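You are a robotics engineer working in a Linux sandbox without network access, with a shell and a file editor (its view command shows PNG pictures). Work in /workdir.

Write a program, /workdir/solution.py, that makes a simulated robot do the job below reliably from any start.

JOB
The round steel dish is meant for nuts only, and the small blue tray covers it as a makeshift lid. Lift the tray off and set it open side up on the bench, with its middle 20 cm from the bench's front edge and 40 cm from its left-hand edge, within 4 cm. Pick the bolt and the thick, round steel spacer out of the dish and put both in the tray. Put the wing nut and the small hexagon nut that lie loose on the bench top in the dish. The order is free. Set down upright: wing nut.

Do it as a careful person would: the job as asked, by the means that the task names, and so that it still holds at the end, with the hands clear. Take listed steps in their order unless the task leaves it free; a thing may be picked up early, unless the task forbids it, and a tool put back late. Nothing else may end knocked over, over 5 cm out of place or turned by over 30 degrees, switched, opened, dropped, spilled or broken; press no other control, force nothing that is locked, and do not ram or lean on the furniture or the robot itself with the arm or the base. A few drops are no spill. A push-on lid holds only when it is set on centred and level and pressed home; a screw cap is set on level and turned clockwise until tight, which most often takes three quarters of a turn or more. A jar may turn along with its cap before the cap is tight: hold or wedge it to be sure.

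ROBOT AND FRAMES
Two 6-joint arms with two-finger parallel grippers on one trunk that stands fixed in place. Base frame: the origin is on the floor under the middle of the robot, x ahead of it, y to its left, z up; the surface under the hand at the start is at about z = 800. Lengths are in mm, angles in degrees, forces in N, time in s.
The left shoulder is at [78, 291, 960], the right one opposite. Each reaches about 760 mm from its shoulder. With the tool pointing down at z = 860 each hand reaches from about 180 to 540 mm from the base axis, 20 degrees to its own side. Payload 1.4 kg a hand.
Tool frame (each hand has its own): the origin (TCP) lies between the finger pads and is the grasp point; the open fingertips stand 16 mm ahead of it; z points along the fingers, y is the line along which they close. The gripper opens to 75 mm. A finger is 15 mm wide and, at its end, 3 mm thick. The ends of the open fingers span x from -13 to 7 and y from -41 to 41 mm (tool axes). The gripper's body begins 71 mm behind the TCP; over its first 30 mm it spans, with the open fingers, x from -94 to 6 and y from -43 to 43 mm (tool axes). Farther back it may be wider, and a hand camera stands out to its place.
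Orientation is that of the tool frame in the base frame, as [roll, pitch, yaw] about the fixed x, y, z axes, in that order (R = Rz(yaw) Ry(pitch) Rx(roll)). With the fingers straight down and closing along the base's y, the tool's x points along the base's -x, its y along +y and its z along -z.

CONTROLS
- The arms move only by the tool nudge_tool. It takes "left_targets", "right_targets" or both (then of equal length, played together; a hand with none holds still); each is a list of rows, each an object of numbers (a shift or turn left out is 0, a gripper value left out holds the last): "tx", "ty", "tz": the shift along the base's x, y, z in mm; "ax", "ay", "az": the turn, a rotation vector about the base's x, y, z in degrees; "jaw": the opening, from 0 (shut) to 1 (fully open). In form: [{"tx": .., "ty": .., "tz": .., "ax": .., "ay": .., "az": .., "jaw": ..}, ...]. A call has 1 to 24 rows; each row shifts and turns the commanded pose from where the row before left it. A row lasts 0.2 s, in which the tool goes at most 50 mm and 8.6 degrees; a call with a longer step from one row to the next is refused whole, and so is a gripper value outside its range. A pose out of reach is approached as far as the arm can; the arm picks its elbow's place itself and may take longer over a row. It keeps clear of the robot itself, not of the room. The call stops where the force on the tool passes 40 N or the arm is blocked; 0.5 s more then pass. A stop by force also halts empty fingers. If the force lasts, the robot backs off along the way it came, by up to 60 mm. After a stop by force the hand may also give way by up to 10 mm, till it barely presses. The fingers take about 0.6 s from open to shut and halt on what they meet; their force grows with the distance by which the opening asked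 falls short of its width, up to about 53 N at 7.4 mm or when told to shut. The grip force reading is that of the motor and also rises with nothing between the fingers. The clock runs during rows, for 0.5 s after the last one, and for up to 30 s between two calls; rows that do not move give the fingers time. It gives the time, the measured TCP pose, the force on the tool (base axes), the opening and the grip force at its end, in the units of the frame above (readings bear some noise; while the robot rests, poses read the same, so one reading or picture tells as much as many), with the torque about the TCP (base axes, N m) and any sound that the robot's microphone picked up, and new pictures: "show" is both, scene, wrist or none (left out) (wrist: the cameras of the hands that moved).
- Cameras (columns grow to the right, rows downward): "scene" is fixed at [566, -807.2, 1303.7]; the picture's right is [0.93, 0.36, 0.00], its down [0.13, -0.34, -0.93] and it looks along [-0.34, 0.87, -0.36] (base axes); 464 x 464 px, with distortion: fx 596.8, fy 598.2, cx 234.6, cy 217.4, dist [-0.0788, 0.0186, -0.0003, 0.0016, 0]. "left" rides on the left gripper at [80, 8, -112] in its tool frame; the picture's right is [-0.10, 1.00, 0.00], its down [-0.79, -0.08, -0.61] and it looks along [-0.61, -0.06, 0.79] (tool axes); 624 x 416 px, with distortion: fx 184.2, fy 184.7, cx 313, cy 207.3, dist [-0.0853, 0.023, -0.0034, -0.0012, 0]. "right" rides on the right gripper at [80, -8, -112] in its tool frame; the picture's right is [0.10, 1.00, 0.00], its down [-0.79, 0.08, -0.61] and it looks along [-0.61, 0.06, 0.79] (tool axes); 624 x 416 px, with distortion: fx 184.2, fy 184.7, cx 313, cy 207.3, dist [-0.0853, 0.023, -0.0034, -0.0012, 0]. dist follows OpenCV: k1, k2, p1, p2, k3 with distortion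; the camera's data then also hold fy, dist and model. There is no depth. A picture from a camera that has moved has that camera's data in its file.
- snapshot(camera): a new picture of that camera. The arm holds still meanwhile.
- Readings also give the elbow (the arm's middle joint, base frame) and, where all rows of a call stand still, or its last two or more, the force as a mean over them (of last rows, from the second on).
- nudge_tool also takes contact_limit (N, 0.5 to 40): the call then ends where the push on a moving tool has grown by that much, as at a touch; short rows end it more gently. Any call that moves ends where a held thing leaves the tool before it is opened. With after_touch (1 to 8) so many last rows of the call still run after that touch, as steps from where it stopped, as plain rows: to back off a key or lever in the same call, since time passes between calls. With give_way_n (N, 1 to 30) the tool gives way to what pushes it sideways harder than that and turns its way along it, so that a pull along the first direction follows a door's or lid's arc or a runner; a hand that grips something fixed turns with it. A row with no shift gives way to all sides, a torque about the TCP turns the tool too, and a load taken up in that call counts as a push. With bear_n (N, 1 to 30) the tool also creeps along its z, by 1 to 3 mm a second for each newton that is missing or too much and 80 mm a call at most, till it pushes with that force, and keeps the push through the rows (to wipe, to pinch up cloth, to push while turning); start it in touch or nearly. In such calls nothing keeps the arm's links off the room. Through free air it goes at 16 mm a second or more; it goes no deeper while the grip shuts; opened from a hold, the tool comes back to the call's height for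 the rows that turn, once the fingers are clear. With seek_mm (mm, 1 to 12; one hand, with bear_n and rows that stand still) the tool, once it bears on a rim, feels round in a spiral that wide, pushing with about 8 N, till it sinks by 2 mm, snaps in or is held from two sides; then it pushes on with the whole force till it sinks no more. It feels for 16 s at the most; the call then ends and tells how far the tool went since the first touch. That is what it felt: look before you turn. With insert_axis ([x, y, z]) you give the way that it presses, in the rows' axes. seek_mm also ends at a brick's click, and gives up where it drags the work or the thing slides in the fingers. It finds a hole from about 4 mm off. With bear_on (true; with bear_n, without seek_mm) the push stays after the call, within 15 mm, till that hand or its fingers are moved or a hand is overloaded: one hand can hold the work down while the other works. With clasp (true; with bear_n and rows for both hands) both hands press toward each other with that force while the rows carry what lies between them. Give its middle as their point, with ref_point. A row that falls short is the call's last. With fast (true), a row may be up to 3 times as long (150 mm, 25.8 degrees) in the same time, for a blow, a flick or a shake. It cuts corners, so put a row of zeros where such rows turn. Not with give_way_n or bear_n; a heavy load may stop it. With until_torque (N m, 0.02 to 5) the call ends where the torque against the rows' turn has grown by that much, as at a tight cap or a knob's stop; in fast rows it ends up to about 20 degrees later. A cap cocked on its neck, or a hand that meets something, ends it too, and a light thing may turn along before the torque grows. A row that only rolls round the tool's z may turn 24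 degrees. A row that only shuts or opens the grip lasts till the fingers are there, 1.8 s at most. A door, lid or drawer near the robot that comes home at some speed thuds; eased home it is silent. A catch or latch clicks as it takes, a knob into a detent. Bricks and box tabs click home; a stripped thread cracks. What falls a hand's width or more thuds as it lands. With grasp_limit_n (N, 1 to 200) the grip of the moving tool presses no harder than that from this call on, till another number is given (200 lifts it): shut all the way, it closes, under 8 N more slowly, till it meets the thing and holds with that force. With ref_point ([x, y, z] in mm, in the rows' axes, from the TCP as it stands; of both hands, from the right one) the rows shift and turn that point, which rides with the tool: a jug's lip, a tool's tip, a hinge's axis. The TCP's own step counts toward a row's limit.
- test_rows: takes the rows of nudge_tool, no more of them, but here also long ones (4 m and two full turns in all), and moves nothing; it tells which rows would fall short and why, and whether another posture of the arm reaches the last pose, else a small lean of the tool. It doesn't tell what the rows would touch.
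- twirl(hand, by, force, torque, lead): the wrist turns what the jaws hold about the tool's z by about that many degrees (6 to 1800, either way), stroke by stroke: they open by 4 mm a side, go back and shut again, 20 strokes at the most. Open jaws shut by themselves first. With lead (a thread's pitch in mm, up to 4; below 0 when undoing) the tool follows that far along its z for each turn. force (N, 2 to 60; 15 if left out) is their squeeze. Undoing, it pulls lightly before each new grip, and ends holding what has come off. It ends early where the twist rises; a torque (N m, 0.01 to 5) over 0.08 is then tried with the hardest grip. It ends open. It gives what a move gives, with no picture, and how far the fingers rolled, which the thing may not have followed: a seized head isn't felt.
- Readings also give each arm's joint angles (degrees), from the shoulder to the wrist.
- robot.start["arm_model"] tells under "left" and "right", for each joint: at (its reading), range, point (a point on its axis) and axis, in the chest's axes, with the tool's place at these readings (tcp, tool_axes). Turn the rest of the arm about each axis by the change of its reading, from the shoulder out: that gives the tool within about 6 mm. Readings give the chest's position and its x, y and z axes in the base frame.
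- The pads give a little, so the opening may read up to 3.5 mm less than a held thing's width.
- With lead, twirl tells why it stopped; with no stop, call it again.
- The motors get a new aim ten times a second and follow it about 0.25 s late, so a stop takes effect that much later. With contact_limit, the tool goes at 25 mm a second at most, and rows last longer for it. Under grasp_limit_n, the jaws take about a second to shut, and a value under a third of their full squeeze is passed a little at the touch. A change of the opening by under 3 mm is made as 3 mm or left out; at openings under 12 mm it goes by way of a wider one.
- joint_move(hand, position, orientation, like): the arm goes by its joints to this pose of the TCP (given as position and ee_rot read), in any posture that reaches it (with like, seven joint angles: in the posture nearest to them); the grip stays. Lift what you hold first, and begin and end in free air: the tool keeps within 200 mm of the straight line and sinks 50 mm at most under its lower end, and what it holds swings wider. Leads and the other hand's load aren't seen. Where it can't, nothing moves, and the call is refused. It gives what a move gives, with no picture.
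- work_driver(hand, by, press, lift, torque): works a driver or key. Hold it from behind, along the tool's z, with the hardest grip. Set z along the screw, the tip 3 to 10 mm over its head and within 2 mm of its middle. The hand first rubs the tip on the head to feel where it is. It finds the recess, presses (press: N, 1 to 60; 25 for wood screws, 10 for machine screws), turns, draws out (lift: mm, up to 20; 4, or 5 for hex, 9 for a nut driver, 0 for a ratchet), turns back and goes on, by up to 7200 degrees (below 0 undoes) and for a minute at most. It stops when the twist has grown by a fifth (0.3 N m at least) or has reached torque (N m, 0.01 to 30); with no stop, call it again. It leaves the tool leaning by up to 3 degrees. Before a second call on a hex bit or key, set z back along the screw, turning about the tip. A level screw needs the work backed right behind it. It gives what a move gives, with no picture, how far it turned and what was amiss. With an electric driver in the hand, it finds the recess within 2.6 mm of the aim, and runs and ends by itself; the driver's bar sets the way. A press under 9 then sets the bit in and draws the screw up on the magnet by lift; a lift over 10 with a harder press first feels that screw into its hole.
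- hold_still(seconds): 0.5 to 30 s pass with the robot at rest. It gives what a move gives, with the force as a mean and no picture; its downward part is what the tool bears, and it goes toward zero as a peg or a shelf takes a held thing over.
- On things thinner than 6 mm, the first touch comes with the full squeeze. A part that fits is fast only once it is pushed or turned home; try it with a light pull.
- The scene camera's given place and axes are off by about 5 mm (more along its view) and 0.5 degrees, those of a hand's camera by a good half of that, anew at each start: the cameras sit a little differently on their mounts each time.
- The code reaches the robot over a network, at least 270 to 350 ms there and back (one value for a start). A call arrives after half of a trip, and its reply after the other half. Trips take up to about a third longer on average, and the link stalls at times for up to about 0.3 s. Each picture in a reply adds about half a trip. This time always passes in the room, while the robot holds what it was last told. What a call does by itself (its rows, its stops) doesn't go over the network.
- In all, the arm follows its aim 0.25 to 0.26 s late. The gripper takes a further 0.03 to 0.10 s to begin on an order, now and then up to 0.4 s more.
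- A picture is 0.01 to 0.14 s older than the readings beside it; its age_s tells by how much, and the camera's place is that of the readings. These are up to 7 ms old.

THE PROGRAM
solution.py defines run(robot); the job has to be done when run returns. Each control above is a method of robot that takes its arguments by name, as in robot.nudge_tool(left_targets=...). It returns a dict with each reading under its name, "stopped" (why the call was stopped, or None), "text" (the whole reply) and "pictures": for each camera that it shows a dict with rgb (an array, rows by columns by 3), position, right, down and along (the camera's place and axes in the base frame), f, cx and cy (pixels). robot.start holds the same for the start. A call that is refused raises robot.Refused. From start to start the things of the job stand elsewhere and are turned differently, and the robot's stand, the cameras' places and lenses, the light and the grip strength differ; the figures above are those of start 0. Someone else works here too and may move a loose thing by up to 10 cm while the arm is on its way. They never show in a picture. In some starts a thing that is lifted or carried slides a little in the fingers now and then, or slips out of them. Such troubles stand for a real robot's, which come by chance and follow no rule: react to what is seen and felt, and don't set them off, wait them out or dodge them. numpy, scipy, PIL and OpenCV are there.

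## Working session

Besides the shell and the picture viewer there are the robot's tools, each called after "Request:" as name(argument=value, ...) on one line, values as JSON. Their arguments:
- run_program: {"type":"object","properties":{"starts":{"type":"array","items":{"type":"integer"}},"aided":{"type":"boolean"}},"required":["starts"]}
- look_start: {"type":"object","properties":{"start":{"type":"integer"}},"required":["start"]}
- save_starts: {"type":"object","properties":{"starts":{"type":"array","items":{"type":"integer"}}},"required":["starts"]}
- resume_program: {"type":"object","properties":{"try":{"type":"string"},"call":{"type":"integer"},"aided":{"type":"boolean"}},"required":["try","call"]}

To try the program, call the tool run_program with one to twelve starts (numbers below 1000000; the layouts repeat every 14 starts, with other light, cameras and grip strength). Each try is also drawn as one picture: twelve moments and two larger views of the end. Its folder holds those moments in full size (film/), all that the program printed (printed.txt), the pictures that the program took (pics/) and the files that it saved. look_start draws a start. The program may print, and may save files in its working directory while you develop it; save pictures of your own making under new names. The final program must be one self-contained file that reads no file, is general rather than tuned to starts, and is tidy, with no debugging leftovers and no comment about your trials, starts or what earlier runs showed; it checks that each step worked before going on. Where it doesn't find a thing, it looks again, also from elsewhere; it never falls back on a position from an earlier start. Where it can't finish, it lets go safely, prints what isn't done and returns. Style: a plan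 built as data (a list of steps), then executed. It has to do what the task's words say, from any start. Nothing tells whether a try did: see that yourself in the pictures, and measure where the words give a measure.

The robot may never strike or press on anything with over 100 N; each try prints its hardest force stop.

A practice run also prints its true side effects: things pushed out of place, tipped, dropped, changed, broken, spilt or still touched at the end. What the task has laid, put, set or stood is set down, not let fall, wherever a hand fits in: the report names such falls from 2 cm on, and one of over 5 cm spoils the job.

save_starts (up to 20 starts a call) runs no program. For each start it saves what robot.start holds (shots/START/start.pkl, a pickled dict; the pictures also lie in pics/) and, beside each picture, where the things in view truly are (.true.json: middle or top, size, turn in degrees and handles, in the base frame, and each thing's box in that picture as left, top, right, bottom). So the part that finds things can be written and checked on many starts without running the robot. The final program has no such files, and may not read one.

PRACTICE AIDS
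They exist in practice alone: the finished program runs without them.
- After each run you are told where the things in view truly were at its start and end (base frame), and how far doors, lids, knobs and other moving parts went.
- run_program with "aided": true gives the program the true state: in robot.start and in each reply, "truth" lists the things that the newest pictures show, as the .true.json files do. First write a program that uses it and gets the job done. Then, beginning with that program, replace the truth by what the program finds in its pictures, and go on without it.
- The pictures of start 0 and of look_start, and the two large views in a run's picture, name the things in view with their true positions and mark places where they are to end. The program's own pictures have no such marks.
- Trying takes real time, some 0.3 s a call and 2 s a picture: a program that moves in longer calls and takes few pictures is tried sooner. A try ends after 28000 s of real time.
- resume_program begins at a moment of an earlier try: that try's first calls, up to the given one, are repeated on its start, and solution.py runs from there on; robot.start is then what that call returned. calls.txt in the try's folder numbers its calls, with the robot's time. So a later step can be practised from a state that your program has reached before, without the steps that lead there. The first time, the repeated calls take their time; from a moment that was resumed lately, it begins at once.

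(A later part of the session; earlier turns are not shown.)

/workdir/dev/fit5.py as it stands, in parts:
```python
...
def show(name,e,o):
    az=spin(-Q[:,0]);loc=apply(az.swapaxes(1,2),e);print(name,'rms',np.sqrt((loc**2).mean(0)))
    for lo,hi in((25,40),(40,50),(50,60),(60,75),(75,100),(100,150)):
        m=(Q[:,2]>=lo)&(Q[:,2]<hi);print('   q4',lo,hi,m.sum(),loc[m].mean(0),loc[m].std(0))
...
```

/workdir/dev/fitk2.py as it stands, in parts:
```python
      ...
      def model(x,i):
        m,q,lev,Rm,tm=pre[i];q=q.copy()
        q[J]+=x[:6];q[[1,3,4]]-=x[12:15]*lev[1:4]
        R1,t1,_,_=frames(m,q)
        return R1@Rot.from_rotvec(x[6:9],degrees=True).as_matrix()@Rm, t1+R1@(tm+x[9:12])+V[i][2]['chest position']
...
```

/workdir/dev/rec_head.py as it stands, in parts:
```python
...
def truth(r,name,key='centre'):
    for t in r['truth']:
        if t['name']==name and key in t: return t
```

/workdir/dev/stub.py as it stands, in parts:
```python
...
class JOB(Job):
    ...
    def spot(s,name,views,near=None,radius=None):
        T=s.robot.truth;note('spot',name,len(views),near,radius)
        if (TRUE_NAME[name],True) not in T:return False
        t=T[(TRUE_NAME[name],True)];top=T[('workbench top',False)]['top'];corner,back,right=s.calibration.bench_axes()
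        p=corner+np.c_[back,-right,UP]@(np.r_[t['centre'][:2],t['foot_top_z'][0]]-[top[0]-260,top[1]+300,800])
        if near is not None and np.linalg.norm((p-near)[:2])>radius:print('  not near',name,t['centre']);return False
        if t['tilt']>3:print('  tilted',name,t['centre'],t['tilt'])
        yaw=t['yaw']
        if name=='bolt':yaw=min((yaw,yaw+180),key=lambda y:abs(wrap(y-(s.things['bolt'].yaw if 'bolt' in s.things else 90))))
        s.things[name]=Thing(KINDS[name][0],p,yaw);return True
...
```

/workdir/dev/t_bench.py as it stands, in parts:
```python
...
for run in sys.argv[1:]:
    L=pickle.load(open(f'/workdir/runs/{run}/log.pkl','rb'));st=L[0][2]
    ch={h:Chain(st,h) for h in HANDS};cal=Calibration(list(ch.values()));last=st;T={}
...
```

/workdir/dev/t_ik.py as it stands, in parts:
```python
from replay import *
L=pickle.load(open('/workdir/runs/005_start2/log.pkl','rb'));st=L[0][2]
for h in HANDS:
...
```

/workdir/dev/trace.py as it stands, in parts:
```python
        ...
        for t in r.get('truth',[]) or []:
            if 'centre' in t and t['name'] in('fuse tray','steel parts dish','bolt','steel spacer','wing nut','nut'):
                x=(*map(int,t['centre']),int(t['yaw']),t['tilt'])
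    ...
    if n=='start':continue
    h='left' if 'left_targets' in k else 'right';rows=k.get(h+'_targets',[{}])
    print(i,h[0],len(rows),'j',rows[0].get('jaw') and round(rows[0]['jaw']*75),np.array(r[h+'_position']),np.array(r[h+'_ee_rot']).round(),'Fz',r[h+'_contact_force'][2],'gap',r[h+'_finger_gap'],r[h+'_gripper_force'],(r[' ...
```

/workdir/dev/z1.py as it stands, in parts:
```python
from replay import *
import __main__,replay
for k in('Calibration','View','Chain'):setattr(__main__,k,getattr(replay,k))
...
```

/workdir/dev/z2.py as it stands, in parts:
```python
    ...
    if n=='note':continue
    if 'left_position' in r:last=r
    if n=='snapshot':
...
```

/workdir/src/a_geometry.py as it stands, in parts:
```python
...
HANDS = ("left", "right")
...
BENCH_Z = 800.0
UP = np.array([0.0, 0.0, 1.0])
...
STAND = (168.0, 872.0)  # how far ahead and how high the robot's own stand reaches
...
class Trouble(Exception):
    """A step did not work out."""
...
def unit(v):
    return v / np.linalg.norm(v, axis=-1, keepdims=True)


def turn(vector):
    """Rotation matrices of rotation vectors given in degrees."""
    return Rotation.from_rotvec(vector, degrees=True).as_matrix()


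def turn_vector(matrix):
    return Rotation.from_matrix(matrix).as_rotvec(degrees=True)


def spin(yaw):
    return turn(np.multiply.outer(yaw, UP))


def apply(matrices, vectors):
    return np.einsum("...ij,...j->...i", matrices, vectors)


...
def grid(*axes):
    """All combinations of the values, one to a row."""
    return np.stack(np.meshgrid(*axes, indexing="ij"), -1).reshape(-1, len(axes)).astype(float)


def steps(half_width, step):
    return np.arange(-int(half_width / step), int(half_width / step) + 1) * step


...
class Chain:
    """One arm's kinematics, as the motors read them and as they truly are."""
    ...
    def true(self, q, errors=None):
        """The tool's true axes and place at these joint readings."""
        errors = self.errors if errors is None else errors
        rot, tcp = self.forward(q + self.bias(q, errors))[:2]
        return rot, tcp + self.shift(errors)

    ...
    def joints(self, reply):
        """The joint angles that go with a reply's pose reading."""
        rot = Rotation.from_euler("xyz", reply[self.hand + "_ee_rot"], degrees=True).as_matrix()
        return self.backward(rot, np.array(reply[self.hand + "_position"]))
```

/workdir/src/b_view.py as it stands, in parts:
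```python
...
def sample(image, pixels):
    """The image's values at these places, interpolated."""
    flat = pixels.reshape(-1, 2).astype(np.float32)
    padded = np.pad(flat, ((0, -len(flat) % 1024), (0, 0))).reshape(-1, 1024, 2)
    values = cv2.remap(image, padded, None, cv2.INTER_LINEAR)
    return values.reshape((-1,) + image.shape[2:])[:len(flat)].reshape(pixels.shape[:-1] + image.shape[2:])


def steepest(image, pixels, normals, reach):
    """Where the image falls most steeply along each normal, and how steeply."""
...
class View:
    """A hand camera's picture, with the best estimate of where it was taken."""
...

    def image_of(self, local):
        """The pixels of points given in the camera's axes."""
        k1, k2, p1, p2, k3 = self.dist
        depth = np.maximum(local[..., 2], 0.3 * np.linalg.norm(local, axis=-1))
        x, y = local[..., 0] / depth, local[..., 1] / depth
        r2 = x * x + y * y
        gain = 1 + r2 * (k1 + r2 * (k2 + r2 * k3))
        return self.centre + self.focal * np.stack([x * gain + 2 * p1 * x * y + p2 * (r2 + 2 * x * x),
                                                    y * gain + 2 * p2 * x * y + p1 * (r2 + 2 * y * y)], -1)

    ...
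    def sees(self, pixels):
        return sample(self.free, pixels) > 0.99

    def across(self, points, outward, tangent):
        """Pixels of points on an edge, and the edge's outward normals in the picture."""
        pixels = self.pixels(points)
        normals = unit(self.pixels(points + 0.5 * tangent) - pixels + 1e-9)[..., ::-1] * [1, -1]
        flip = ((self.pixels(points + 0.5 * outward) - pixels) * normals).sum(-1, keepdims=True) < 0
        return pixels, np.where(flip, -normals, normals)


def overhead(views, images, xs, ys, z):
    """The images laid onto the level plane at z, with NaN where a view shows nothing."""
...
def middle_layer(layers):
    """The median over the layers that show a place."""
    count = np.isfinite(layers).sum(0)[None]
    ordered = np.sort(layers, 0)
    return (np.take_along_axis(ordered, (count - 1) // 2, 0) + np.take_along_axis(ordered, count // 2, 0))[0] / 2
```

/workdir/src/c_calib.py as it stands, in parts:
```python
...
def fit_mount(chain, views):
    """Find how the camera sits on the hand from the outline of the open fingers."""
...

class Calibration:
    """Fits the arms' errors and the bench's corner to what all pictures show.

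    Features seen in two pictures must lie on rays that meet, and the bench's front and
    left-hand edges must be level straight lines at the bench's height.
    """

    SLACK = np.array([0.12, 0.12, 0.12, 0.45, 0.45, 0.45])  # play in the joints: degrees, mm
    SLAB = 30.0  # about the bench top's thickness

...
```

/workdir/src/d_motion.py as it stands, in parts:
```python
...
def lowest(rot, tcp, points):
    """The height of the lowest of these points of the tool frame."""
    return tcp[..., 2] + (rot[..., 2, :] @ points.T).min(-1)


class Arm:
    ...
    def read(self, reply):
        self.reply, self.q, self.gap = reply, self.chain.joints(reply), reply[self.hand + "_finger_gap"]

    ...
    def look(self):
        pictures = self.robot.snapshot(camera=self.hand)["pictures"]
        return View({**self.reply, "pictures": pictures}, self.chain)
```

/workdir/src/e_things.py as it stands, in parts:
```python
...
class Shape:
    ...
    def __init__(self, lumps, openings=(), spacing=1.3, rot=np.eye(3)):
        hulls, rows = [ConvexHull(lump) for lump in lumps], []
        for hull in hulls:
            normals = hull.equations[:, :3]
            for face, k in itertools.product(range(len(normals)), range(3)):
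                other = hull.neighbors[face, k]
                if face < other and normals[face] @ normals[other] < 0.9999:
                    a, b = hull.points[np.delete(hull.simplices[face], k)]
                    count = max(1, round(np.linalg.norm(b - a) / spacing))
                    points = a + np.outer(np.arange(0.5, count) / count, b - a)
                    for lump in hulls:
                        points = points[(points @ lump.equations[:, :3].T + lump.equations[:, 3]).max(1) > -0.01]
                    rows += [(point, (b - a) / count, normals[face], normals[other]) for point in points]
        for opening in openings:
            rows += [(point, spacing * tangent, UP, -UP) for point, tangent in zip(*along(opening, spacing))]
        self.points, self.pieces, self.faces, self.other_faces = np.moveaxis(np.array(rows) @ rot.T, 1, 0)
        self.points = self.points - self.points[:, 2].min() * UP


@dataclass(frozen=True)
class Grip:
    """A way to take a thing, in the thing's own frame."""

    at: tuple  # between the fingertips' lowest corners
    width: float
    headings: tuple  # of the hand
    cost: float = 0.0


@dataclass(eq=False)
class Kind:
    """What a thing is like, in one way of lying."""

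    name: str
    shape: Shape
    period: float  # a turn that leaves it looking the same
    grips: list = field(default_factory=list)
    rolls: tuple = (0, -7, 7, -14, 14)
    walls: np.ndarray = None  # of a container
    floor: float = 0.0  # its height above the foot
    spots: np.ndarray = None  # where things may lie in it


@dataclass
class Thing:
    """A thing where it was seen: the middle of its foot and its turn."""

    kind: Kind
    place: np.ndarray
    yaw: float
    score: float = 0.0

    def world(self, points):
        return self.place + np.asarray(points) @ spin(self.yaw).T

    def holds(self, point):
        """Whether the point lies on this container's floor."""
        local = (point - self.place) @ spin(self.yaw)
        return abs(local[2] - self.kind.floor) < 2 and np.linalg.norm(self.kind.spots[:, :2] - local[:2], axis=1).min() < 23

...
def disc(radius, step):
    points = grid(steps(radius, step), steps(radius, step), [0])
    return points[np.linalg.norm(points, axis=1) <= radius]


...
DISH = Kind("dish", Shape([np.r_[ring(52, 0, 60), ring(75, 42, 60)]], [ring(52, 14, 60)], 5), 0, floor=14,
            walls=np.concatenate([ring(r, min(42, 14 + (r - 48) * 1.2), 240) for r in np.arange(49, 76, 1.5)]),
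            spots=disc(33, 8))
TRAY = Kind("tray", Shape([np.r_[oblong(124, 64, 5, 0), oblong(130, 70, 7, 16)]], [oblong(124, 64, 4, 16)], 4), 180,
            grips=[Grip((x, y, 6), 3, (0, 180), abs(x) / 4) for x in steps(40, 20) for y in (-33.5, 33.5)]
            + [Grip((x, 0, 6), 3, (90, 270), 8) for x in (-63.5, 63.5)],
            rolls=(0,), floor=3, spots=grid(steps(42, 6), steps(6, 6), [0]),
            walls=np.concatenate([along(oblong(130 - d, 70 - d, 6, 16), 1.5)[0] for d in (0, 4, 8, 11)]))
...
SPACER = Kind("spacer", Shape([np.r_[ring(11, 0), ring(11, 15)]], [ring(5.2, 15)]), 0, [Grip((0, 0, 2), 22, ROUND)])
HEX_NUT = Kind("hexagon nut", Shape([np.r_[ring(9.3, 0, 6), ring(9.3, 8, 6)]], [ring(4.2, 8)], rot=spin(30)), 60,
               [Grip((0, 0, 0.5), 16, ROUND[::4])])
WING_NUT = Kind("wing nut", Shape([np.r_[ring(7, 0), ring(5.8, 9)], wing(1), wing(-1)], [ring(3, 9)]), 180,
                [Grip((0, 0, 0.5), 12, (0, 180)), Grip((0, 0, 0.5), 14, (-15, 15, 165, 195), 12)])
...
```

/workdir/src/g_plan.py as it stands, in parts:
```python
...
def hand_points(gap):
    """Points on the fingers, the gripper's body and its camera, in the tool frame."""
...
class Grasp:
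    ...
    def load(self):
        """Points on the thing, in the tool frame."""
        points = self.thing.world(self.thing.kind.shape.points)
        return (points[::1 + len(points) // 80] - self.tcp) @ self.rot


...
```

View /workdir/view/sheet.png

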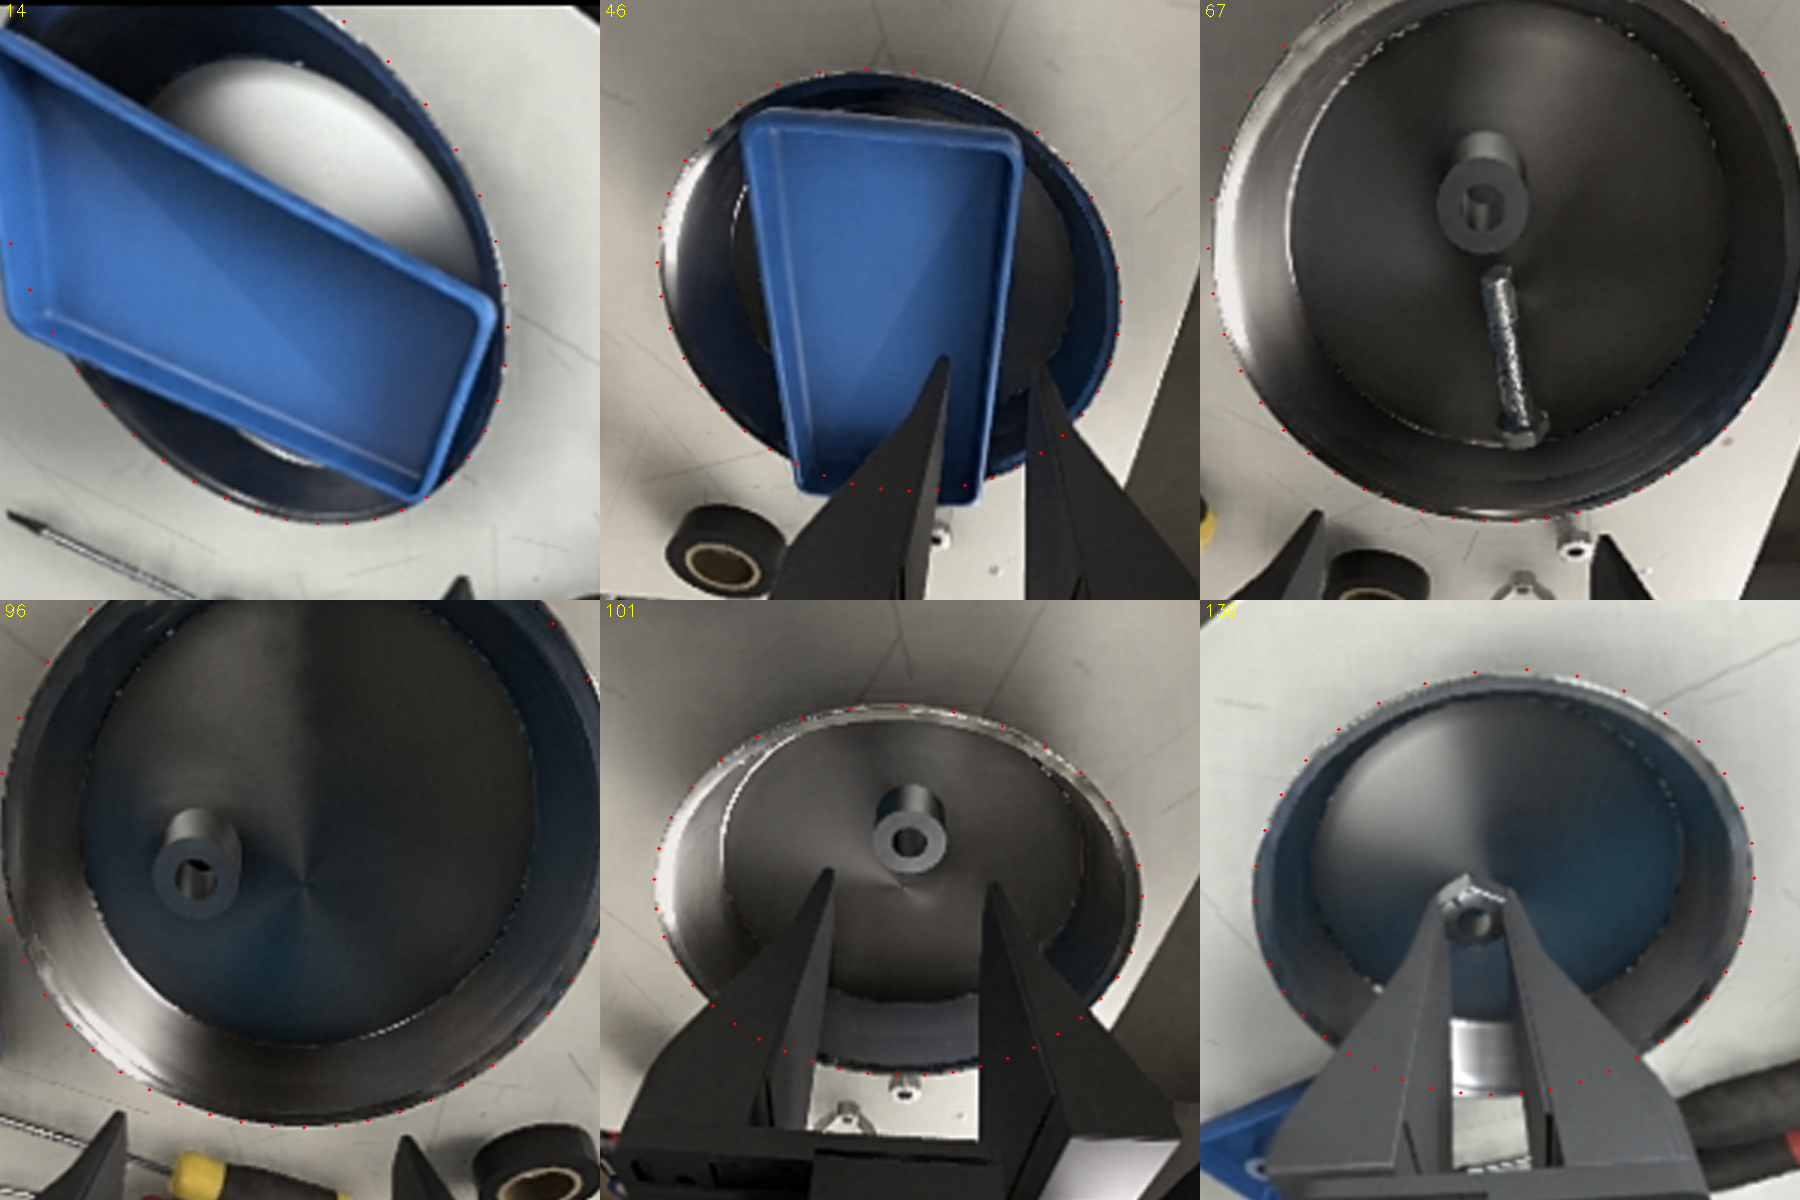

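```bash
cd /workdir && mkdir -p old && cp -r src old/src_v1 && git mv 2>/dev/null; mv src/e_things.py src/c_things.py; mv src/d_motion.py src/f_motion.py; mv src/c_calib.py src/e_calib.py
python3 - <<'EOF'
p='/workdir/src/c_things.py';s=open(p).read()
s=s.replace('''        self.points = self.points - self.points[:, 2].min() * UP
''','''        self.points = self.points - self.points[:, 2].min() * UP
        self.height = self.points[:, 2].max()
        self.is_sharp = (self.faces * self.other_faces).sum(1) < 0.8

    def shown(self, eye):
        """Which points lie on the outline, and which on any edge that shows, seen from these places."""
        sight = eye[..., None, :] - self.points
        one, other = (sight * self.faces).sum(-1) > 0, (sight * self.other_faces).sum(-1) > 0
        return one != other, (one != other) | (one & self.is_sharp)
''')
s=s.replace('''@dataclass
class Thing:''','''@dataclass(eq=False)
class Thing:''')
s=s.replace('''    spots: np.ndarray = None  # where things may lie in it
''','''    spots: np.ndarray = None  # where things may lie in it
    tint: tuple = None  # the mix of red, green and blue in which it stands out
''')
s=s.replace("spots=disc(33, 8))","spots=disc(33, 8), tint=(-0.5, -0.5, 0))")
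s=s.replace("rolls=(0,), floor=3,","rolls=(0,), tint=(-1, 0, 1), floor=3,")
open(p,'w').write(s)

p='/workdir/src/b_view.py';s=open(p).read()
s=s.replace('''    def across(self''','''    def tinted(self, tint):
        return cv2.GaussianBlur(self.rgb @ np.float32(tint), (0, 0), 0.7)

    def across(self''')
open(p,'w').write(s)

p='/workdir/src/e_calib.py';s=open(p).read()
head=s[:s.index('class Calibration:')]
new=head+'''@dataclass
class Sighting:
    """Rays of one picture to points on a landmark's edges, which are given in the landmark's frame."""

    rays: np.ndarray
    points: np.ndarray
    tangents: np.ndarray
    sigma: np.ndarray  # in pixels


class Calibration:
    """Fits the arms' errors to what all pictures show.

    Features seen in two pictures must lie on rays that meet, and the edges of the landmarks
    (the bench's corner, the dish and the tray) must show where their shapes say.
    """

    SLACK = np.array([0.12, 0.12, 0.12, 0.45, 0.45, 0.45])  # play in the joints: degrees, mm
    SLAB = 30.0  # about the bench top's thickness

    def __init__(self, chains):
        self.chains, self.views = chains, []
        self.features, self.links = {}, []
        self.bench = None  # its front left corner
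        self.sightings = {}  # by picture and landmark
        self.sift = cv2.SIFT_create(1200, contrastThreshold=0.015)

    def add(self, view):
        """Take in a picture and match its features to the most similar earlier ones."""
        self.place_views([view])
        self.views.append(view)
        points, marks = self.sift.detectAndCompute(cv2.cvtColor(view.rgb, cv2.COLOR_RGB2GRAY), view.free.astype(np.uint8))
        if len(points) < 25:
            return
        rays = view.rays(np.array([point.pt for point in points]) - 0.25)
        marks = np.sqrt(marks / marks.sum(1, keepdims=True))
        for other in sorted(self.features, key=view.unlikeness)[:4]:
            other_rays, other_marks = self.features[other]
            pairs = [(best.queryIdx, best.trainIdx) for best, second in cv2.BFMatcher().knnMatch(other_marks, marks, k=2)
                     if best.distance < 0.75 * second.distance]
            if len(pairs) < 25:
                continue
            a, b = other_rays[[k for k, _ in pairs]], rays[[k for _, k in pairs]]
            _, agree = cv2.findEssentialMat(a[:, :2] / a[:, 2:], b[:, :2] / b[:, 2:], np.eye(3),
                                            cv2.USAC_MAGSAC, 0.999, 1 / view.focal[0])
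            if agree is not None and agree.sum() >= 25 and np.linalg.norm(view.place - other.place) > 10:
                self.links.append((other, view, a[agree[:, 0] > 0], b[agree[:, 0] > 0]))
        self.features[view] = rays, marks

    @staticmethod
    def cameras(chain, views, errors):
        """The cameras' axes and places by the arm's model."""
        tool, tcp = chain.true(np.array([view.q for view in views]), errors)
        mount = tool @ turn(errors[Chain.MOUNT])
        offsets = np.array([view.mount_place for view in views]) + chain.mount_shift
        return mount @ np.array([view.mount_rot for view in views]), tcp + apply(mount, offsets)

    def place_views(self, views):
        for chain in self.chains:
            own = [view for view in views if view.chain is chain]
            if own:
                for view, rot, place in zip(own, *self.cameras(chain, own, chain.errors)):
                    view.rot, view.place = turn(view.slack[:3]) @ rot, place + view.slack[3:]

    def bench_point(self, depth, inward):
        """The point at these distances from the bench's front edge and from its left-hand edge."""
        return self.bench.world(np.stack(np.broadcast_arrays(depth, np.negative(inward), 0), -1))

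    def bench_coordinates(self, points):
        return self.bench.local(points)[..., :2] * [1, -1]

    def find_bench(self, views):
        """The bright top's front left corner in an overhead mosaic of the pictures, or None."""
        xs, ys = np.arange(100.0, 760, 3), np.arange(-420.0, 560, 3)
        layers = overhead(views, [v.grey / np.percentile(v.grey, 90) for v in views], xs, ys, BENCH_Z)
        mosaic = middle_layer(layers).astype(np.float32).clip(0, 1) ** 2
        mosaic[xs < STAND[0]] = np.nan

        def rise(points, inward):
            inside, outside = (sample(mosaic, ((points + k * inward)[..., 1::-1] - [ys[0], xs[0]]) / 3) for k in (8, -8))
            return np.nan_to_num(inside - outside).clip(-0.1, 0.5).mean(-1)

        corners = grid(np.arange(STAND[0] + 9, 460, 3), np.arange(60.0, 500, 3), [BENCH_Z])[:, None]
        lengths, found = np.arange(12.0, 300, 12)[:, None], []
        for yaw in steps(6, 1.5):
            back, right = spin(yaw)[:, 0], -spin(yaw)[:, 1]
            score = rise(corners + 1.5 * lengths * right, back) + rise(corners + lengths * back, right)
            found.append(Thing(None, corners[score.argmax(), 0], yaw, score.max()))
        best = max(found, key=lambda corner: corner.score)
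        return best if best.score > 0.25 else None

    def trace_bench(self, view, reach):
        """Find the bench's two edges in a picture. An edge seen from outside is less sure."""
        rows, rot = [], spin(self.bench.yaw)
        for tangent, outward, length in (((0, -1, 0), (-1, 0, 0), 650), ((1, 0, 0), (0, 1, 0), 400)):
            local = np.outer(np.arange(10.0, length, 10), tangent)
            points, outside = self.bench.world(local), self.bench.local(view.place) @ outward > -5
            pixels, normals = view.across(points, rot @ outward, rot @ tangent)
            face = np.abs(((view.pixels(points - self.SLAB * UP) - pixels) * normals).sum(1)) * outside
            found, strength = steepest(view.grey, pixels + normals * face[:, None] / 2, normals, reach + face.mean() / 2)
            good = view.sees(pixels + reach * normals) & view.sees(pixels - reach * normals) & (strength > 12)
            if good.sum() >= 5:
                rows += zip(view.rays(found[good]), local[good] - outside * self.SLAB / 2 * UP,
                            itertools.repeat(tangent), 0.7 + 2 * face[good])
        self.sightings.pop((view, self.bench), None)
        if rows:
            self.sightings[view, self.bench] = Sighting(*map(np.array, zip(*rows)))

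    def trace(self, view, thing, reach):
        """Find a container's outline in a picture, up to so many pixels from where it is expected."""
        shape, rot, image = thing.kind.shape, spin(thing.yaw), view.tinted(thing.kind.tint)
        outward, tangents = shape.faces + shape.other_faces, unit(shape.pieces)
        pixels, normals = view.across(thing.world(shape.points), outward @ rot.T, tangents @ rot.T)
        used = shape.shown(thing.local(view.place))[0] & outward.any(1)
        used &= view.sees(pixels + reach * normals) & view.sees(pixels - reach * normals)
        self.sightings.pop((view, thing), None)
        if used.sum() < 20:
            return
        pixels, normals = pixels[used] + grid(steps(reach, 1), steps(reach, 1))[:, None], normals[used]
        fall = (sample(image, pixels - normals) - sample(image, pixels + normals)).clip(-10, 50).mean(1)
        found, strength = steepest(image, pixels[fall.argmax()], normals, 1.5 + reach / 6)
        good = strength > 9
        if good.mean() > 0.5:
            self.sightings[view, thing] = Sighting(view.rays(found[good]), shape.points[used][good],
                                                   tangents[used][good], np.full(good.sum(), 0.7))

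    def equations(self):
        """Blocks of misses, in their standard deviations, with their slopes by the two things they tie."""
        for first, second, rays, other_rays in self.links:
            base = second.place - first.place
            way, a, b = unit(base), rays @ first.rot.T, other_rays @ second.rot.T
            way_a, way_b, both = np.cross(way, a), np.cross(way, b), np.cross(a, b)
            by_shift = (both - np.outer(both @ way, way)) / np.linalg.norm(base)
            slopes = np.c_[np.radians(np.cross(way_b, a)), -by_shift, np.radians(np.cross(b, way_a)), by_shift]
            sigma = 0.35 / first.focal[0] * np.sqrt((way_a ** 2 + way_b ** 2).sum(1) + 1e-3)
            yield first, second, both @ way / sigma, slopes / sigma[:, None]
        for (view, thing), sighting in self.sightings.items():
            rays, tangents = sighting.rays @ view.rot.T, sighting.tangents @ spin(thing.yaw).T
            sight = thing.world(sighting.points) - view.place
            normals, by_shift = np.cross(sight, tangents), np.cross(tangents, rays)
            by_turn = np.cross(rays, normals)
            slopes = np.c_[np.radians(by_turn), -by_shift,
                           np.radians(np.cross(view.place - thing.place, by_shift) - by_turn), by_shift]
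            sigma = sighting.sigma / view.focal[0] * np.linalg.norm(normals, axis=1)
            yield view, thing, (rays * normals).sum(1) / sigma, slopes / sigma[:, None]

    def solve(self, tolerances=(4, 2, 2)):
        """Robust Gauss-Newton steps on each picture's slack, the landmarks and the arms' errors."""
        landmarks = list(dict.fromkeys(thing for _, thing in self.sightings))
        columns = {item: 6 * k + np.arange(6) for k, item in enumerate(self.views + landmarks)}
        size, count = 6 * len(columns), len(Chain.SPREAD)
        effect = np.eye(size, size + count * len(self.chains))
        for c, chain in enumerate(self.chains):
            views = [view for view in self.views if view.chain is chain]
            rot, place = self.cameras(chain, views, chain.errors)
            for k, change in enumerate(np.eye(count) * 0.01):
                new_rot, new_place = self.cameras(chain, views, chain.errors + change)
                effect[[columns[view] for view in views], size + c * count + k] = np.c_[
                    turn_vector(new_rot @ rot.swapaxes(1, 2)), new_place - place] / 0.01
        stays_level = np.ravel([[1e-3, 1e-3, 3 if thing.kind is not DISH else 1e-3, 50, 50, 1e-3] for thing in landmarks])
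        spread = np.r_[np.tile(self.SLACK, len(self.views)), stays_level, np.tile(Chain.SPREAD, len(self.chains))]
        for tolerance in tolerances:
            normal, gradient = np.zeros((size, size)), np.zeros(size)
            for first, second, misses, slopes in self.equations():
                both = np.r_[columns[first], columns[second]]
                weighted = slopes.T / (1 + (misses / tolerance) ** 2) * min(1.0, 60 / len(misses))
                normal[np.ix_(both, both)] += weighted @ slopes
                gradient[both] += weighted @ misses
            drift = np.r_[np.ravel([view.slack for view in self.views]), np.zeros(len(stays_level)),
                          np.ravel([chain.errors - Chain.EXPECTED for chain in self.chains])]
            step = -np.linalg.solve(effect.T @ normal @ effect + np.diag(spread ** -2.0),
                                    effect.T @ gradient + drift / spread ** 2)
            for view in self.views:
                view.slack = view.slack + step[columns[view]]
            for thing in landmarks:
                _, _, yaw, x, y, _ = step[columns[thing]]
                thing.place, thing.yaw = thing.place + [x, y, 0], thing.yaw + yaw
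            for chain, change in zip(self.chains, step[size:].reshape(-1, count)):
                chain.errors = chain.errors + change
            self.place_views(self.views)

    def refine(self, views, containers, reach, tolerances=(4, 2, 2)):
        for view in views:
            self.trace_bench(view, reach)
            for thing in containers:
                self.trace(view, thing, reach)
        self.solve(tolerances)

    def begin(self):
        """The first fit, to the features and the bench."""
        for chain in self.chains:
            fit_mount(chain, [view for view in self.views if view.chain is chain])
        self.place_views(self.views)
        self.sightings = {}
        self.solve((30, 20, 10, 5, 3, 2))
        self.bench = self.find_bench(self.views)
        if self.bench is None:
            raise Trouble("the bench's corner is not in sight")
        self.refine(self.views, [], 12, (20, 10, 5, 3))
        self.refine(self.views, [], 6)


'''
open(p,'w').write(new)
p='/workdir/src/b_view.py';s=open(p).read()
s=s.replace('''    def image_of(self''','''    def unlikeness(self, other):
        return np.linalg.norm(self.place - other.place) + 4 * np.linalg.norm(turn_vector(self.rot @ other.rot.T))

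    def image_of(self''')
open(p,'w').write(s)
p='/workdir/src/c_things.py';s=open(p).read()
s=s.replace('''    def holds(self, point):
        """Whether the point lies on this container's floor."""
        local = (point - self.place) @ spin(self.yaw)
''','''    def local(self, points):
        return (points - self.place) @ spin(self.yaw)

    def holds(self, point):
        """Whether the point lies on this container's floor."""
        local = self.local(point)
''')
open(p,'w').write(s)
EOF
cat > dev/replay.py <<'EOF'
import sys,pickle,time,os,glob
def lib(*files):
    src=''.join(open('/workdir/src/'+f).read() for f in files);exec(compile(src,'lib','exec'),globals())
lib(*sorted(f for f in os.listdir('/workdir/src') if f.endswith('.py')))
np.set_printoptions(linewidth=200,suppress=True,precision=2);cv2.setNumThreads(1)
TRUE_NAME={'tray':'fuse tray','dish':'steel parts dish','bolt':'bolt','spacer':'steel spacer','hexagon nut':'nut','wing nut':'wing nut'}
RUNS=[os.path.basename(p) for p in sorted(glob.glob('/workdir/runs/01[01]_*'))]+['009_start0','009_start13','005_start2']
def log(run):return pickle.load(open(f'/workdir/runs/{run}/log.pkl','rb'))
def views_of(L):
    st=L[0][2];ch={h:Chain(st,h) for h in HANDS};last=st;out=[];T={}
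    for i,(n,k,r) in enumerate(L):
        if n=='note':continue
        for t in r.get('truth',[]):T[(t['name'],'centre' in t)]=t
        if 'left_position' in r:last=r
        if n=='snapshot':
            v=View({**last,'pictures':r['pictures']},ch[k['camera']]);v.truth=dict(T);v.index=i;v.held=v.gap<22 and last[k['camera']+'_gripper_force']>20;out.append(v)
    return ch,out
def cached(run):return pickle.load(open('/workdir/view/%s.pkl'%run,'rb'))
def true_place(cal,v,name):
    T=v.truth
    if (TRUE_NAME[name],True) not in T:return None
    t=T[(TRUE_NAME[name],True)];top=cal.views[-1].truth[('workbench top',False)]['top']
    return cal.bench.world(np.r_[t['centre'][:2],t['foot_top_z'][0]]-[top[0]-260,top[1]+300,800]),t['yaw']+cal.bench.yaw,t['tilt']
def crop(v,centre,half,scale,curves=(),text=''):
    c=v.pixels(np.array(centre,float));M=np.array([[scale,0,half*scale-c[0]*scale],[0,scale,half*scale-c[1]*scale]])
    im=cv2.warpAffine(v.rgb[...,::-1],M,(int(2*half*scale),)*2,flags=cv2.INTER_CUBIC)
    for P in curves:
        for p in v.pixels(P)@M[:,:2].T+M[:,2]:cv2.circle(im,tuple(np.round(p*16).astype(int)),14,(0,0,255),-1,cv2.LINE_AA,4)
    cv2.putText(im,f'{v.index} {text}',(4,16),0,0.5,(0,255,255),1);return im
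def tile(ims,cols,name='view/sheet.png'):
    ims=list(ims)
    while len(ims)%cols:ims.append(ims[0]*0)
    cv2.imwrite('/workdir/'+name,np.vstack([np.hstack(ims[i:i+cols]) for i in range(0,len(ims),cols)]))
EOF
cat > dev/allrep.py <<'EOF'
# calibration with containers started from the truth; pickles the result
from replay import *
from multiprocessing import Pool
def touches(L,ch):
    out=[];last=None
    for i,(n,k,r) in enumerate(L):
        if n=='note' and r[0]=='down' and r[1]==-5:
            out.append(i)
    return out
def tipz(L,i,ch):
    n,k,r=L[i];h='left' if 'left_targets' in k else 'right';rot,tcp=ch[h].true(ch[h].joints(r))
    z=lowest(rot,tcp,hand_points(r[h+'_finger_gap']));return z-(800 if z<807 else 814),tcp
def one(run):
    L=log(run);ch,V=views_of(L);cal=Calibration(list(ch.values()))
    for v in V[:12]:cal.add(v)
    cal.begin();e0=[c.errors.copy() for c in cal.chains];b0=cal.bench.place.copy()
    things={}
    for name,kind in (('dish',DISH),('tray',TRAY)):
        p,yaw,_=true_place(cal,V[11],name);things[name]=Thing(kind,p,yaw)
    cal.refine(V[:12],things.values(),12,(20,10,5,3));cal.refine(V[:12],things.values(),5);cal.refine(V[:12],things.values(),3)
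    e1=[c.errors.copy() for c in cal.chains];b1=cal.bench.place.copy();prev=V[11];T=touches(L,ch);txt=''
    rel=things['dish'].place-true_place(cal,V[11],'dish')[0];nS=len(cal.sightings)
    for j,v in enumerate(V[12:],12):
        cal.add(v)
        for name,kind in (('dish',DISH),('tray',TRAY)):
            a,b=(w.truth[(TRUE_NAME[name],True)] for w in (v,prev))
            if np.abs(np.subtract(a['centre'],b['centre'])).max()>1:
                p,yaw,_=true_place(cal,v,name);things[name]=Thing(kind,p,yaw)
        prev=v;use=[t for n,t in things.items() if true_place(cal,v,n)[2]<2 and not(n=='tray' and v.held and v.gap<4)]
        cal.refine([v],use,5);cal.refine([v],use,3)
        for i in T:
            if v.index<i<(V[j+1].index if j+1<len(V) else 1e9):txt+=' %s(%.1f %.1f %.1f)'%(v.chain.hand[0],tipz(L,i-5,ch)[0],tipz(L,i-3,ch)[0],tipz(L,i-1,ch)[0])
    # error of the earlier fits at the later poses
    d=[]
    for e in (e0,e1):
        for c,ec in zip(cal.chains,e):
            q=np.array([v.q for v in V[12:] if v.chain is c]+[V[4 if c.hand=='left' else 10].q])
            x=c.true(q,ec)[1]-c.true(q)[1]-((b0 if e is e0 else b1)-cal.bench.place);d.append(np.abs(x).max())
    cal.sift=None;cal.features=None;cal.things=things
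    pickle.dump(cal,open('/workdir/view/%s.pkl'%run,'wb'))
    return f'{run} n{nS} dish-true {rel[:2].round(1)} early err {np.round(d,1)} slack {np.array([v.slack for v in V]).std(0).round(2)} touch{txt}',[c.errors for c in cal.chains]
if __name__=='__main__':
    E=[]
    with Pool(2) as p:
        for s,e in p.imap(one,sys.argv[1:] or RUNS):print(s);E.append(e)
    E=np.array(E);print(E.mean(0));print(E.std(0))
EOF
cd dev; export OMP_NUM_THREADS=1 OPENBLAS_NUM_THREADS=1; time python3 allrep.py
```

```text
010_start14 n31 dish-true [ 0.1 -2.1] early err [3.9 2.3 4.3 4.5] slack [0.18 0.12 0.16 0.55 0.73 0.73] touch r(7.0 7.0 6.3) r(5.6 2.5 1.3) l(3.8 1.0 0.3) l(6.1 2.4 2.2)
010_start15 n35 dish-true [ 0.7 -1. ] early err [3.4 3.1 1.2 2.4] slack [0.14 0.07 0.09 0.42 0.57 0.53] touch r(3.5 2.3 2.0) r(4.9 1.3 0.9) l(1.7 1.6 1.4) l(2.7 1.0 0.8)
010_start17 n33 dish-true [ 1.3 -2.9] early err [2.3 4.1 4.6 3.5] slack [0.11 0.07 0.12 0.42 0.58 0.5 ] touch r(3.9 1.9 1.8) r(5.5 1.4 1.1) l(3.9 1.5 1.4) l(4.2 0.4 0.2)
010_start18 n32 dish-true [ 1.1 -3.2] early err [3.  4.2 4.7 3.3] slack [0.1  0.08 0.14 0.53 0.55 0.45] touch r(5.7 2.6 2.3) r(5.3 1.9 1.4) l(-4.9 5.7 5.5) l(-5.0 -6.7 7.0)
010_start19 n29 dish-true [ 2.  -1.9] early err [1.9 2.7 2.9 3.3] slack [0.1  0.07 0.09 0.37 0.57 0.36] touch l(7.9 7.3 0.4) r(5.3 5.0 1.3) l(5.6 -0.5 -0.7) l(4.9 0.4 -0.9)
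010_start20 n32 dish-true [-0.1 -0.3] early err [8.9 4.3 3.3 1.2] slack [0.12 0.07 0.11 0.49 0.62 0.72] touch l(10.6 6.2 1.7) l(7.3 2.9 1.0) l(7.1 3.9 1.1) l(5.3 0.5 -0.8) l(4.3 2.0 1.8)
011_start16 n34 dish-true [ 1.1 -2.9] early err [3.3 5.  4.6 2.3] slack [0.12 0.07 0.1  0.38 0.6  0.45] touch r(7.0 1.3 0.9) r(5.0 1.8 0.2) l(2.5 -0.2 -0.7) l(3.7 0.1 -0.2)
011_start21 n33 dish-true [ 0.2 -1. ] early err [1.9 5.1 2.4 3.5] slack [0.12 0.1  0.11 0.39 0.5  0.4 ] touch r(7.0 3.2 0.4) r(7.0 1.2 0.1) l(3.2 -0.5 -1.0) l(3.0 -1.4 -1.7)
011_start22 n28 dish-true [ 2.5 -1.9] early err [4.5 2.1 3.3 1.6] slack [0.15 0.1  0.12 0.44 0.52 0.55] touch l(5.3 1.2 -0.1) l(8.3 2.5 0.4) l(4.8 0.7 0.3) l(4.6 1.4 1.2)
011_start23 n34 dish-true [ 1.9 -1.7] early err [3.8 2.1 3.4 2.6] slack [0.14 0.08 0.11 0.46 0.54 0.55] touch r(3.8 1.9 0.4) r(6.0 0.4 0.5) l(3.3 1.7 1.3) l(3.5 1.1 0.7)
011_start24 n33 dish-true [ 1.1 -1.6] early err [3.3 4.3 2.4 2.4] slack [0.12 0.11 0.12 0.5  0.67 0.6 ] touch r(5.4 1.4 0.6) r(6.6 4.1 0.2) l(2.7 -0.3 -0.7) l(3.5 -0.2 -0.7)
011_start25 n32 dish-true [ 1.5 -2.4] early err [2.5 6.8 2.9 1.4] slack [0.11 0.08 0.11 0.45 0.49 0.46] touch l(21.7 21.2 21.1) l(0.7 0.6 0.3) l(4.1 0.7 0.6) l(5.3 3.2 0.9) l(10.6 7.6 1.2) l(5.9 2.3 -0.2)
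011_start26 n32 dish-true [ 1.1 -1.2] early err [3.2 1.7 2.2 0.2] slack [0.19 0.08 0.07 0.45 0.42 0.86] touch l(4.9 1.0 -1.4) l(10.0 4.6 3.0) l(-6.6 2.8 -0.5) l(5.2 1.4 -1.3)
011_start27 n31 dish-true [ 2.4 -0.8] early err [6.5 6.  2.2 1. ] slack [0.1  0.1  0.14 0.28 0.55 0.65] touch l(6.0 2.6 -0.3) l(7.5 2.4 0.1) l(6.8 2.5 -0.4) l(2.2 0.9 -0.5)
009_start0 n30 dish-true [-0.  -1.8] early err [ 0.7 16.1  4.7  2.7] slack [0.14 0.11 0.09 0.46 0.37 0.41] touch
009_start13 n30 dish-true [ 1.6 -0.2] early err [2.7 3.  2.8 1.8] slack [0.13 0.1  0.13 0.37 0.61 0.65] touch
005_start2 n34 dish-true [ 1.2 -2. ] early err [3.1 6.2 3.4 2.3] slack [0.12 0.1  0.11 0.58 0.77 0.52] touch
[[-0.21 -0.44  0.04  0.95 -0.31 -0.07  0.78  1.48  3.37 -0.03 -0.14  0.12  0.41  0.22  1.18]
 [-0.19 -0.48 -0.11  0.4   0.59 -1.51 -0.78 -1.48  3.22 -0.03  0.1  -0.01  0.35  0.16  1.25]]
[[0.27 0.49 0.38 2.95 1.2  1.72 1.19 0.76 1.66 0.17 0.14 0.47 0.13 0.17 0.69]
 [0.28 0.37 0.32 2.1  1.51 2.57 1.19 0.76 1.02 0.34 0.24 0.32 0.18 0.07 0.39]]
real	2m20.821s
user	3m57.657s
sys	0m10.434s
```

```bash
cd /workdir/dev && cat > z4.py <<'EOF'
from replay import *
cal=cached(sys.argv[1]);ims=[];sel=[int(a) for a in sys.argv[2:]]
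for c in cal.chains:print(c.errors,c.mount_shift)
for v in cal.views:
    s=''
    for (w,t),S in cal.sightings.items():
        if w is v:
            px,n=v.across(t.world(S.points),(S.points*[1,1,0]+1e-3)@spin(t.yaw).T,S.tangents@spin(t.yaw).T);r=((v.image_of(S.rays)-px)*n).sum(1)
            s+=f' {t.kind.name if t.kind else "bench"} n{len(r)} {np.median(r):.1f}±{1.48*np.median(np.abs(r-np.median(r))):.1f}'
    print(v.index,v.chain.hand[0],v.slack.round(1),s)
    if v.index in sel:
        k=1.5;im=cv2.resize(v.rgb[...,::-1],None,fx=k,fy=k,interpolation=cv2.INTER_CUBIC)
        for (w,t),S in cal.sightings.items():
            if w is v:
                for P,c in ((v.pixels(t.world(S.points)),(0,0,255)),(v.image_of(S.rays),(0,255,0))):
                    for p in (P+.5)*k-.5:cv2.circle(im,tuple(np.round(p*16).astype(int)),14,c,-1,cv2.LINE_AA,4)
        ims.append(im[:480])
if ims:tile(ims,2)
EOF
python3 z4.py 010_start18
```

```text
[-0.39  0.4  -0.01  2.64 -0.28  0.06  0.12  2.12  7.76 -0.28 -0.13  0.46  0.44  0.22  1.42] [ 2.26 -0.49  1.23]
[-0.17 -0.55  0.23  0.44  0.26 -3.13 -0.12 -2.12  3.52 -0.29 -0.03 -0.25  0.33  0.22  1.36] [ 0.27  1.18 -1.5 ]
5 l [-0.1 -0.1  0.   0.2 -0.2  0.2]  bench n67 -0.1±0.2 dish n97 -0.1±0.3 tray n105 0.4±0.4
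8 l [ 0.1  0.1  0.  -0.2  0.5 -0.5]  bench n57 -0.2±0.2 dish n62 -0.1±0.5 tray n67 0.1±0.5
11 l [ 0.1 -0.1 -0.  -0.   0.2  0.4]  bench n58 0.0±0.2 dish n63 -0.1±0.3 tray n108 0.4±0.4
14 l [-0.  -0.1 -0.1 -0.4 -0.8  0.9]  bench n34 0.1±0.1 dish n70 -0.3±0.2 tray n80 0.4±0.5
17 l [-0.1 -0.1  0.  -0.1  0.8  1.3]  bench n10 0.1±0.2 dish n51 -0.7±0.2 tray n43 1.1±0.6
20 l [ 0.1 -0.1  0.   0.6  0.3 -0.3]  bench n55 -0.1±0.2 dish n47 -0.0±0.2 tray n75 0.1±0.2
24 r [ 0.1 -0.1 -0.   0.1  0.5  0.8]  bench n90 -0.0±0.4 tray n86 0.4±0.7
27 r [-0.   0.  -0.  -0.3 -0.3  0.1]  bench n103 0.0±0.3 dish n58 -0.4±0.5 tray n55 0.2±1.1
30 r [ 0.   0.1 -0.1 -0.2 -0.1  0. ]  bench n29 -0.1±0.2
33 r [ 0.2  0.1  0.1 -0.3  1.   0.3]  bench n9 -1.1±0.1 dish n51 -0.3±0.3 tray n52 0.4±0.6
36 r [ 0.2 -0.  -0.  -0.   0.2  0.5]  bench n19 0.2±0.2 tray n39 0.0±0.3
39 r [ 0.  -0.1 -0.1  0.2 -0.1 -0.1]  bench n76 0.0±0.2 dish n52 -0.4±0.5 tray n72 0.5±0.5
46 r [ 0.  -0.  -0.1 -0.4 -0.2 -0.3]  bench n25 0.1±0.1 dish n81 -0.3±0.5 tray n87 0.6±0.4
60 r [-0.  -0.1  0.1 -0.1  0.7  0.2]  bench n29 0.1±0.2 tray n74 -0.1±0.3
63 r [ 0.  -0.1  0.1  0.1  0.2 -0.1]  bench n26 0.1±0.3 dish n70 0.0±0.2 tray n37 -0.2±0.2
65 r [-0.2  0.1  0.1  0.7 -0.6  0. ]  bench n45 -0.0±0.3 dish n77 0.0±0.4
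68 r [-0.1 -0.1 -0.1  0.  -0.1 -0.4]  bench n31 0.1±0.3 dish n83 -0.0±0.4
83 r [-0.   0.   0.1  0.1  0.8  0.1]  bench n36 0.1±0.1 tray n73 -0.0±0.2
91 r [ 0.1 -0.   0.  -0.1  0.2 -0.5]  bench n31 0.2±0.1 tray n68 0.1±0.3
94 r [ 0.  -0.2  0.1 -0.1 -0.  -0.1]  bench n26 0.1±0.3 dish n75 0.0±0.2 tray n36 -0.2±0.1
96 r [-0.2 -0.  -0.1  0.7 -0.6  0.1]  bench n47 -0.0±0.2 dish n79 0.1±0.3
99 r [ 0.   0.   0.   0.  -0.5  0. ]  bench n29 0.1±0.1 dish n44 -0.1±0.4 tray n35 0.2±0.5
111 r [-0.1 -0.   0.1 -0.5  0.3  0. ]  bench n35 0.1±0.1 tray n86 -0.1±0.2
118 r [-0.  -0.  -0.   0.1 -1.4 -0.5]  bench n32 0.1±0.2 tray n74 -0.1±0.2
122 l [ 0.2 -0.  -0.  -0.1  0.9  0.2]  bench n91 0.1±0.4 tray n30 -0.2±0.1
134 l [-0.   0.2  0.4 -0.7 -0.2 -0. ]  bench n34 0.0±0.4 dish n66 -0.7±1.3 tray n66 0.3±0.3
141 l [-0.   0.2  0.3 -1.7 -1.3 -0.6]  bench n32 0.8±0.4 dish n70 -0.4±1.1 tray n49 0.6±0.6
144 l [-0.1  0.  -0.  -0.1 -0.2 -0.2]  bench n38 -0.1±8.0
156 l [ 0.1 -0.1 -0.2  1.2  0.2  0.1]  bench n25 0.2±0.1 dish n66 -0.2±0.6 tray n59 0.6±0.4
163 l [-0.1 -0.1  0.1  1.  -0.3  0.3]  bench n24 0.0±0.1 dish n51 -0.1±0.3
166 l [ 0.1 -0.1 -0.1  0.5  0.2 -0.8]  bench n27 0.2±0.2 tray n83 0.1±0.2
168 l [ 0.1  0.1 -0.1  0.5  0.  -0.8]  dish n28 -0.1±0.2 tray n82 0.4±0.3
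173 l [-0.   0.1 -0.4  0.2  0.1 -0.6]  bench n36 -0.0±0.2 dish n72 0.1±0.3 tray n60 0.1±0.3
175 l [ 0.  -0.1 -0.3 -0.9 -0.2  0.4]  bench n19 -0.1±0.1 dish n72 0.3±0.5 tray n86 0.3±0.3
```

```bash
cd /workdir/dev && python3 z4.py 010_start18 122 134 144 17 >/dev/null && echo ok
```

```text
ok
```

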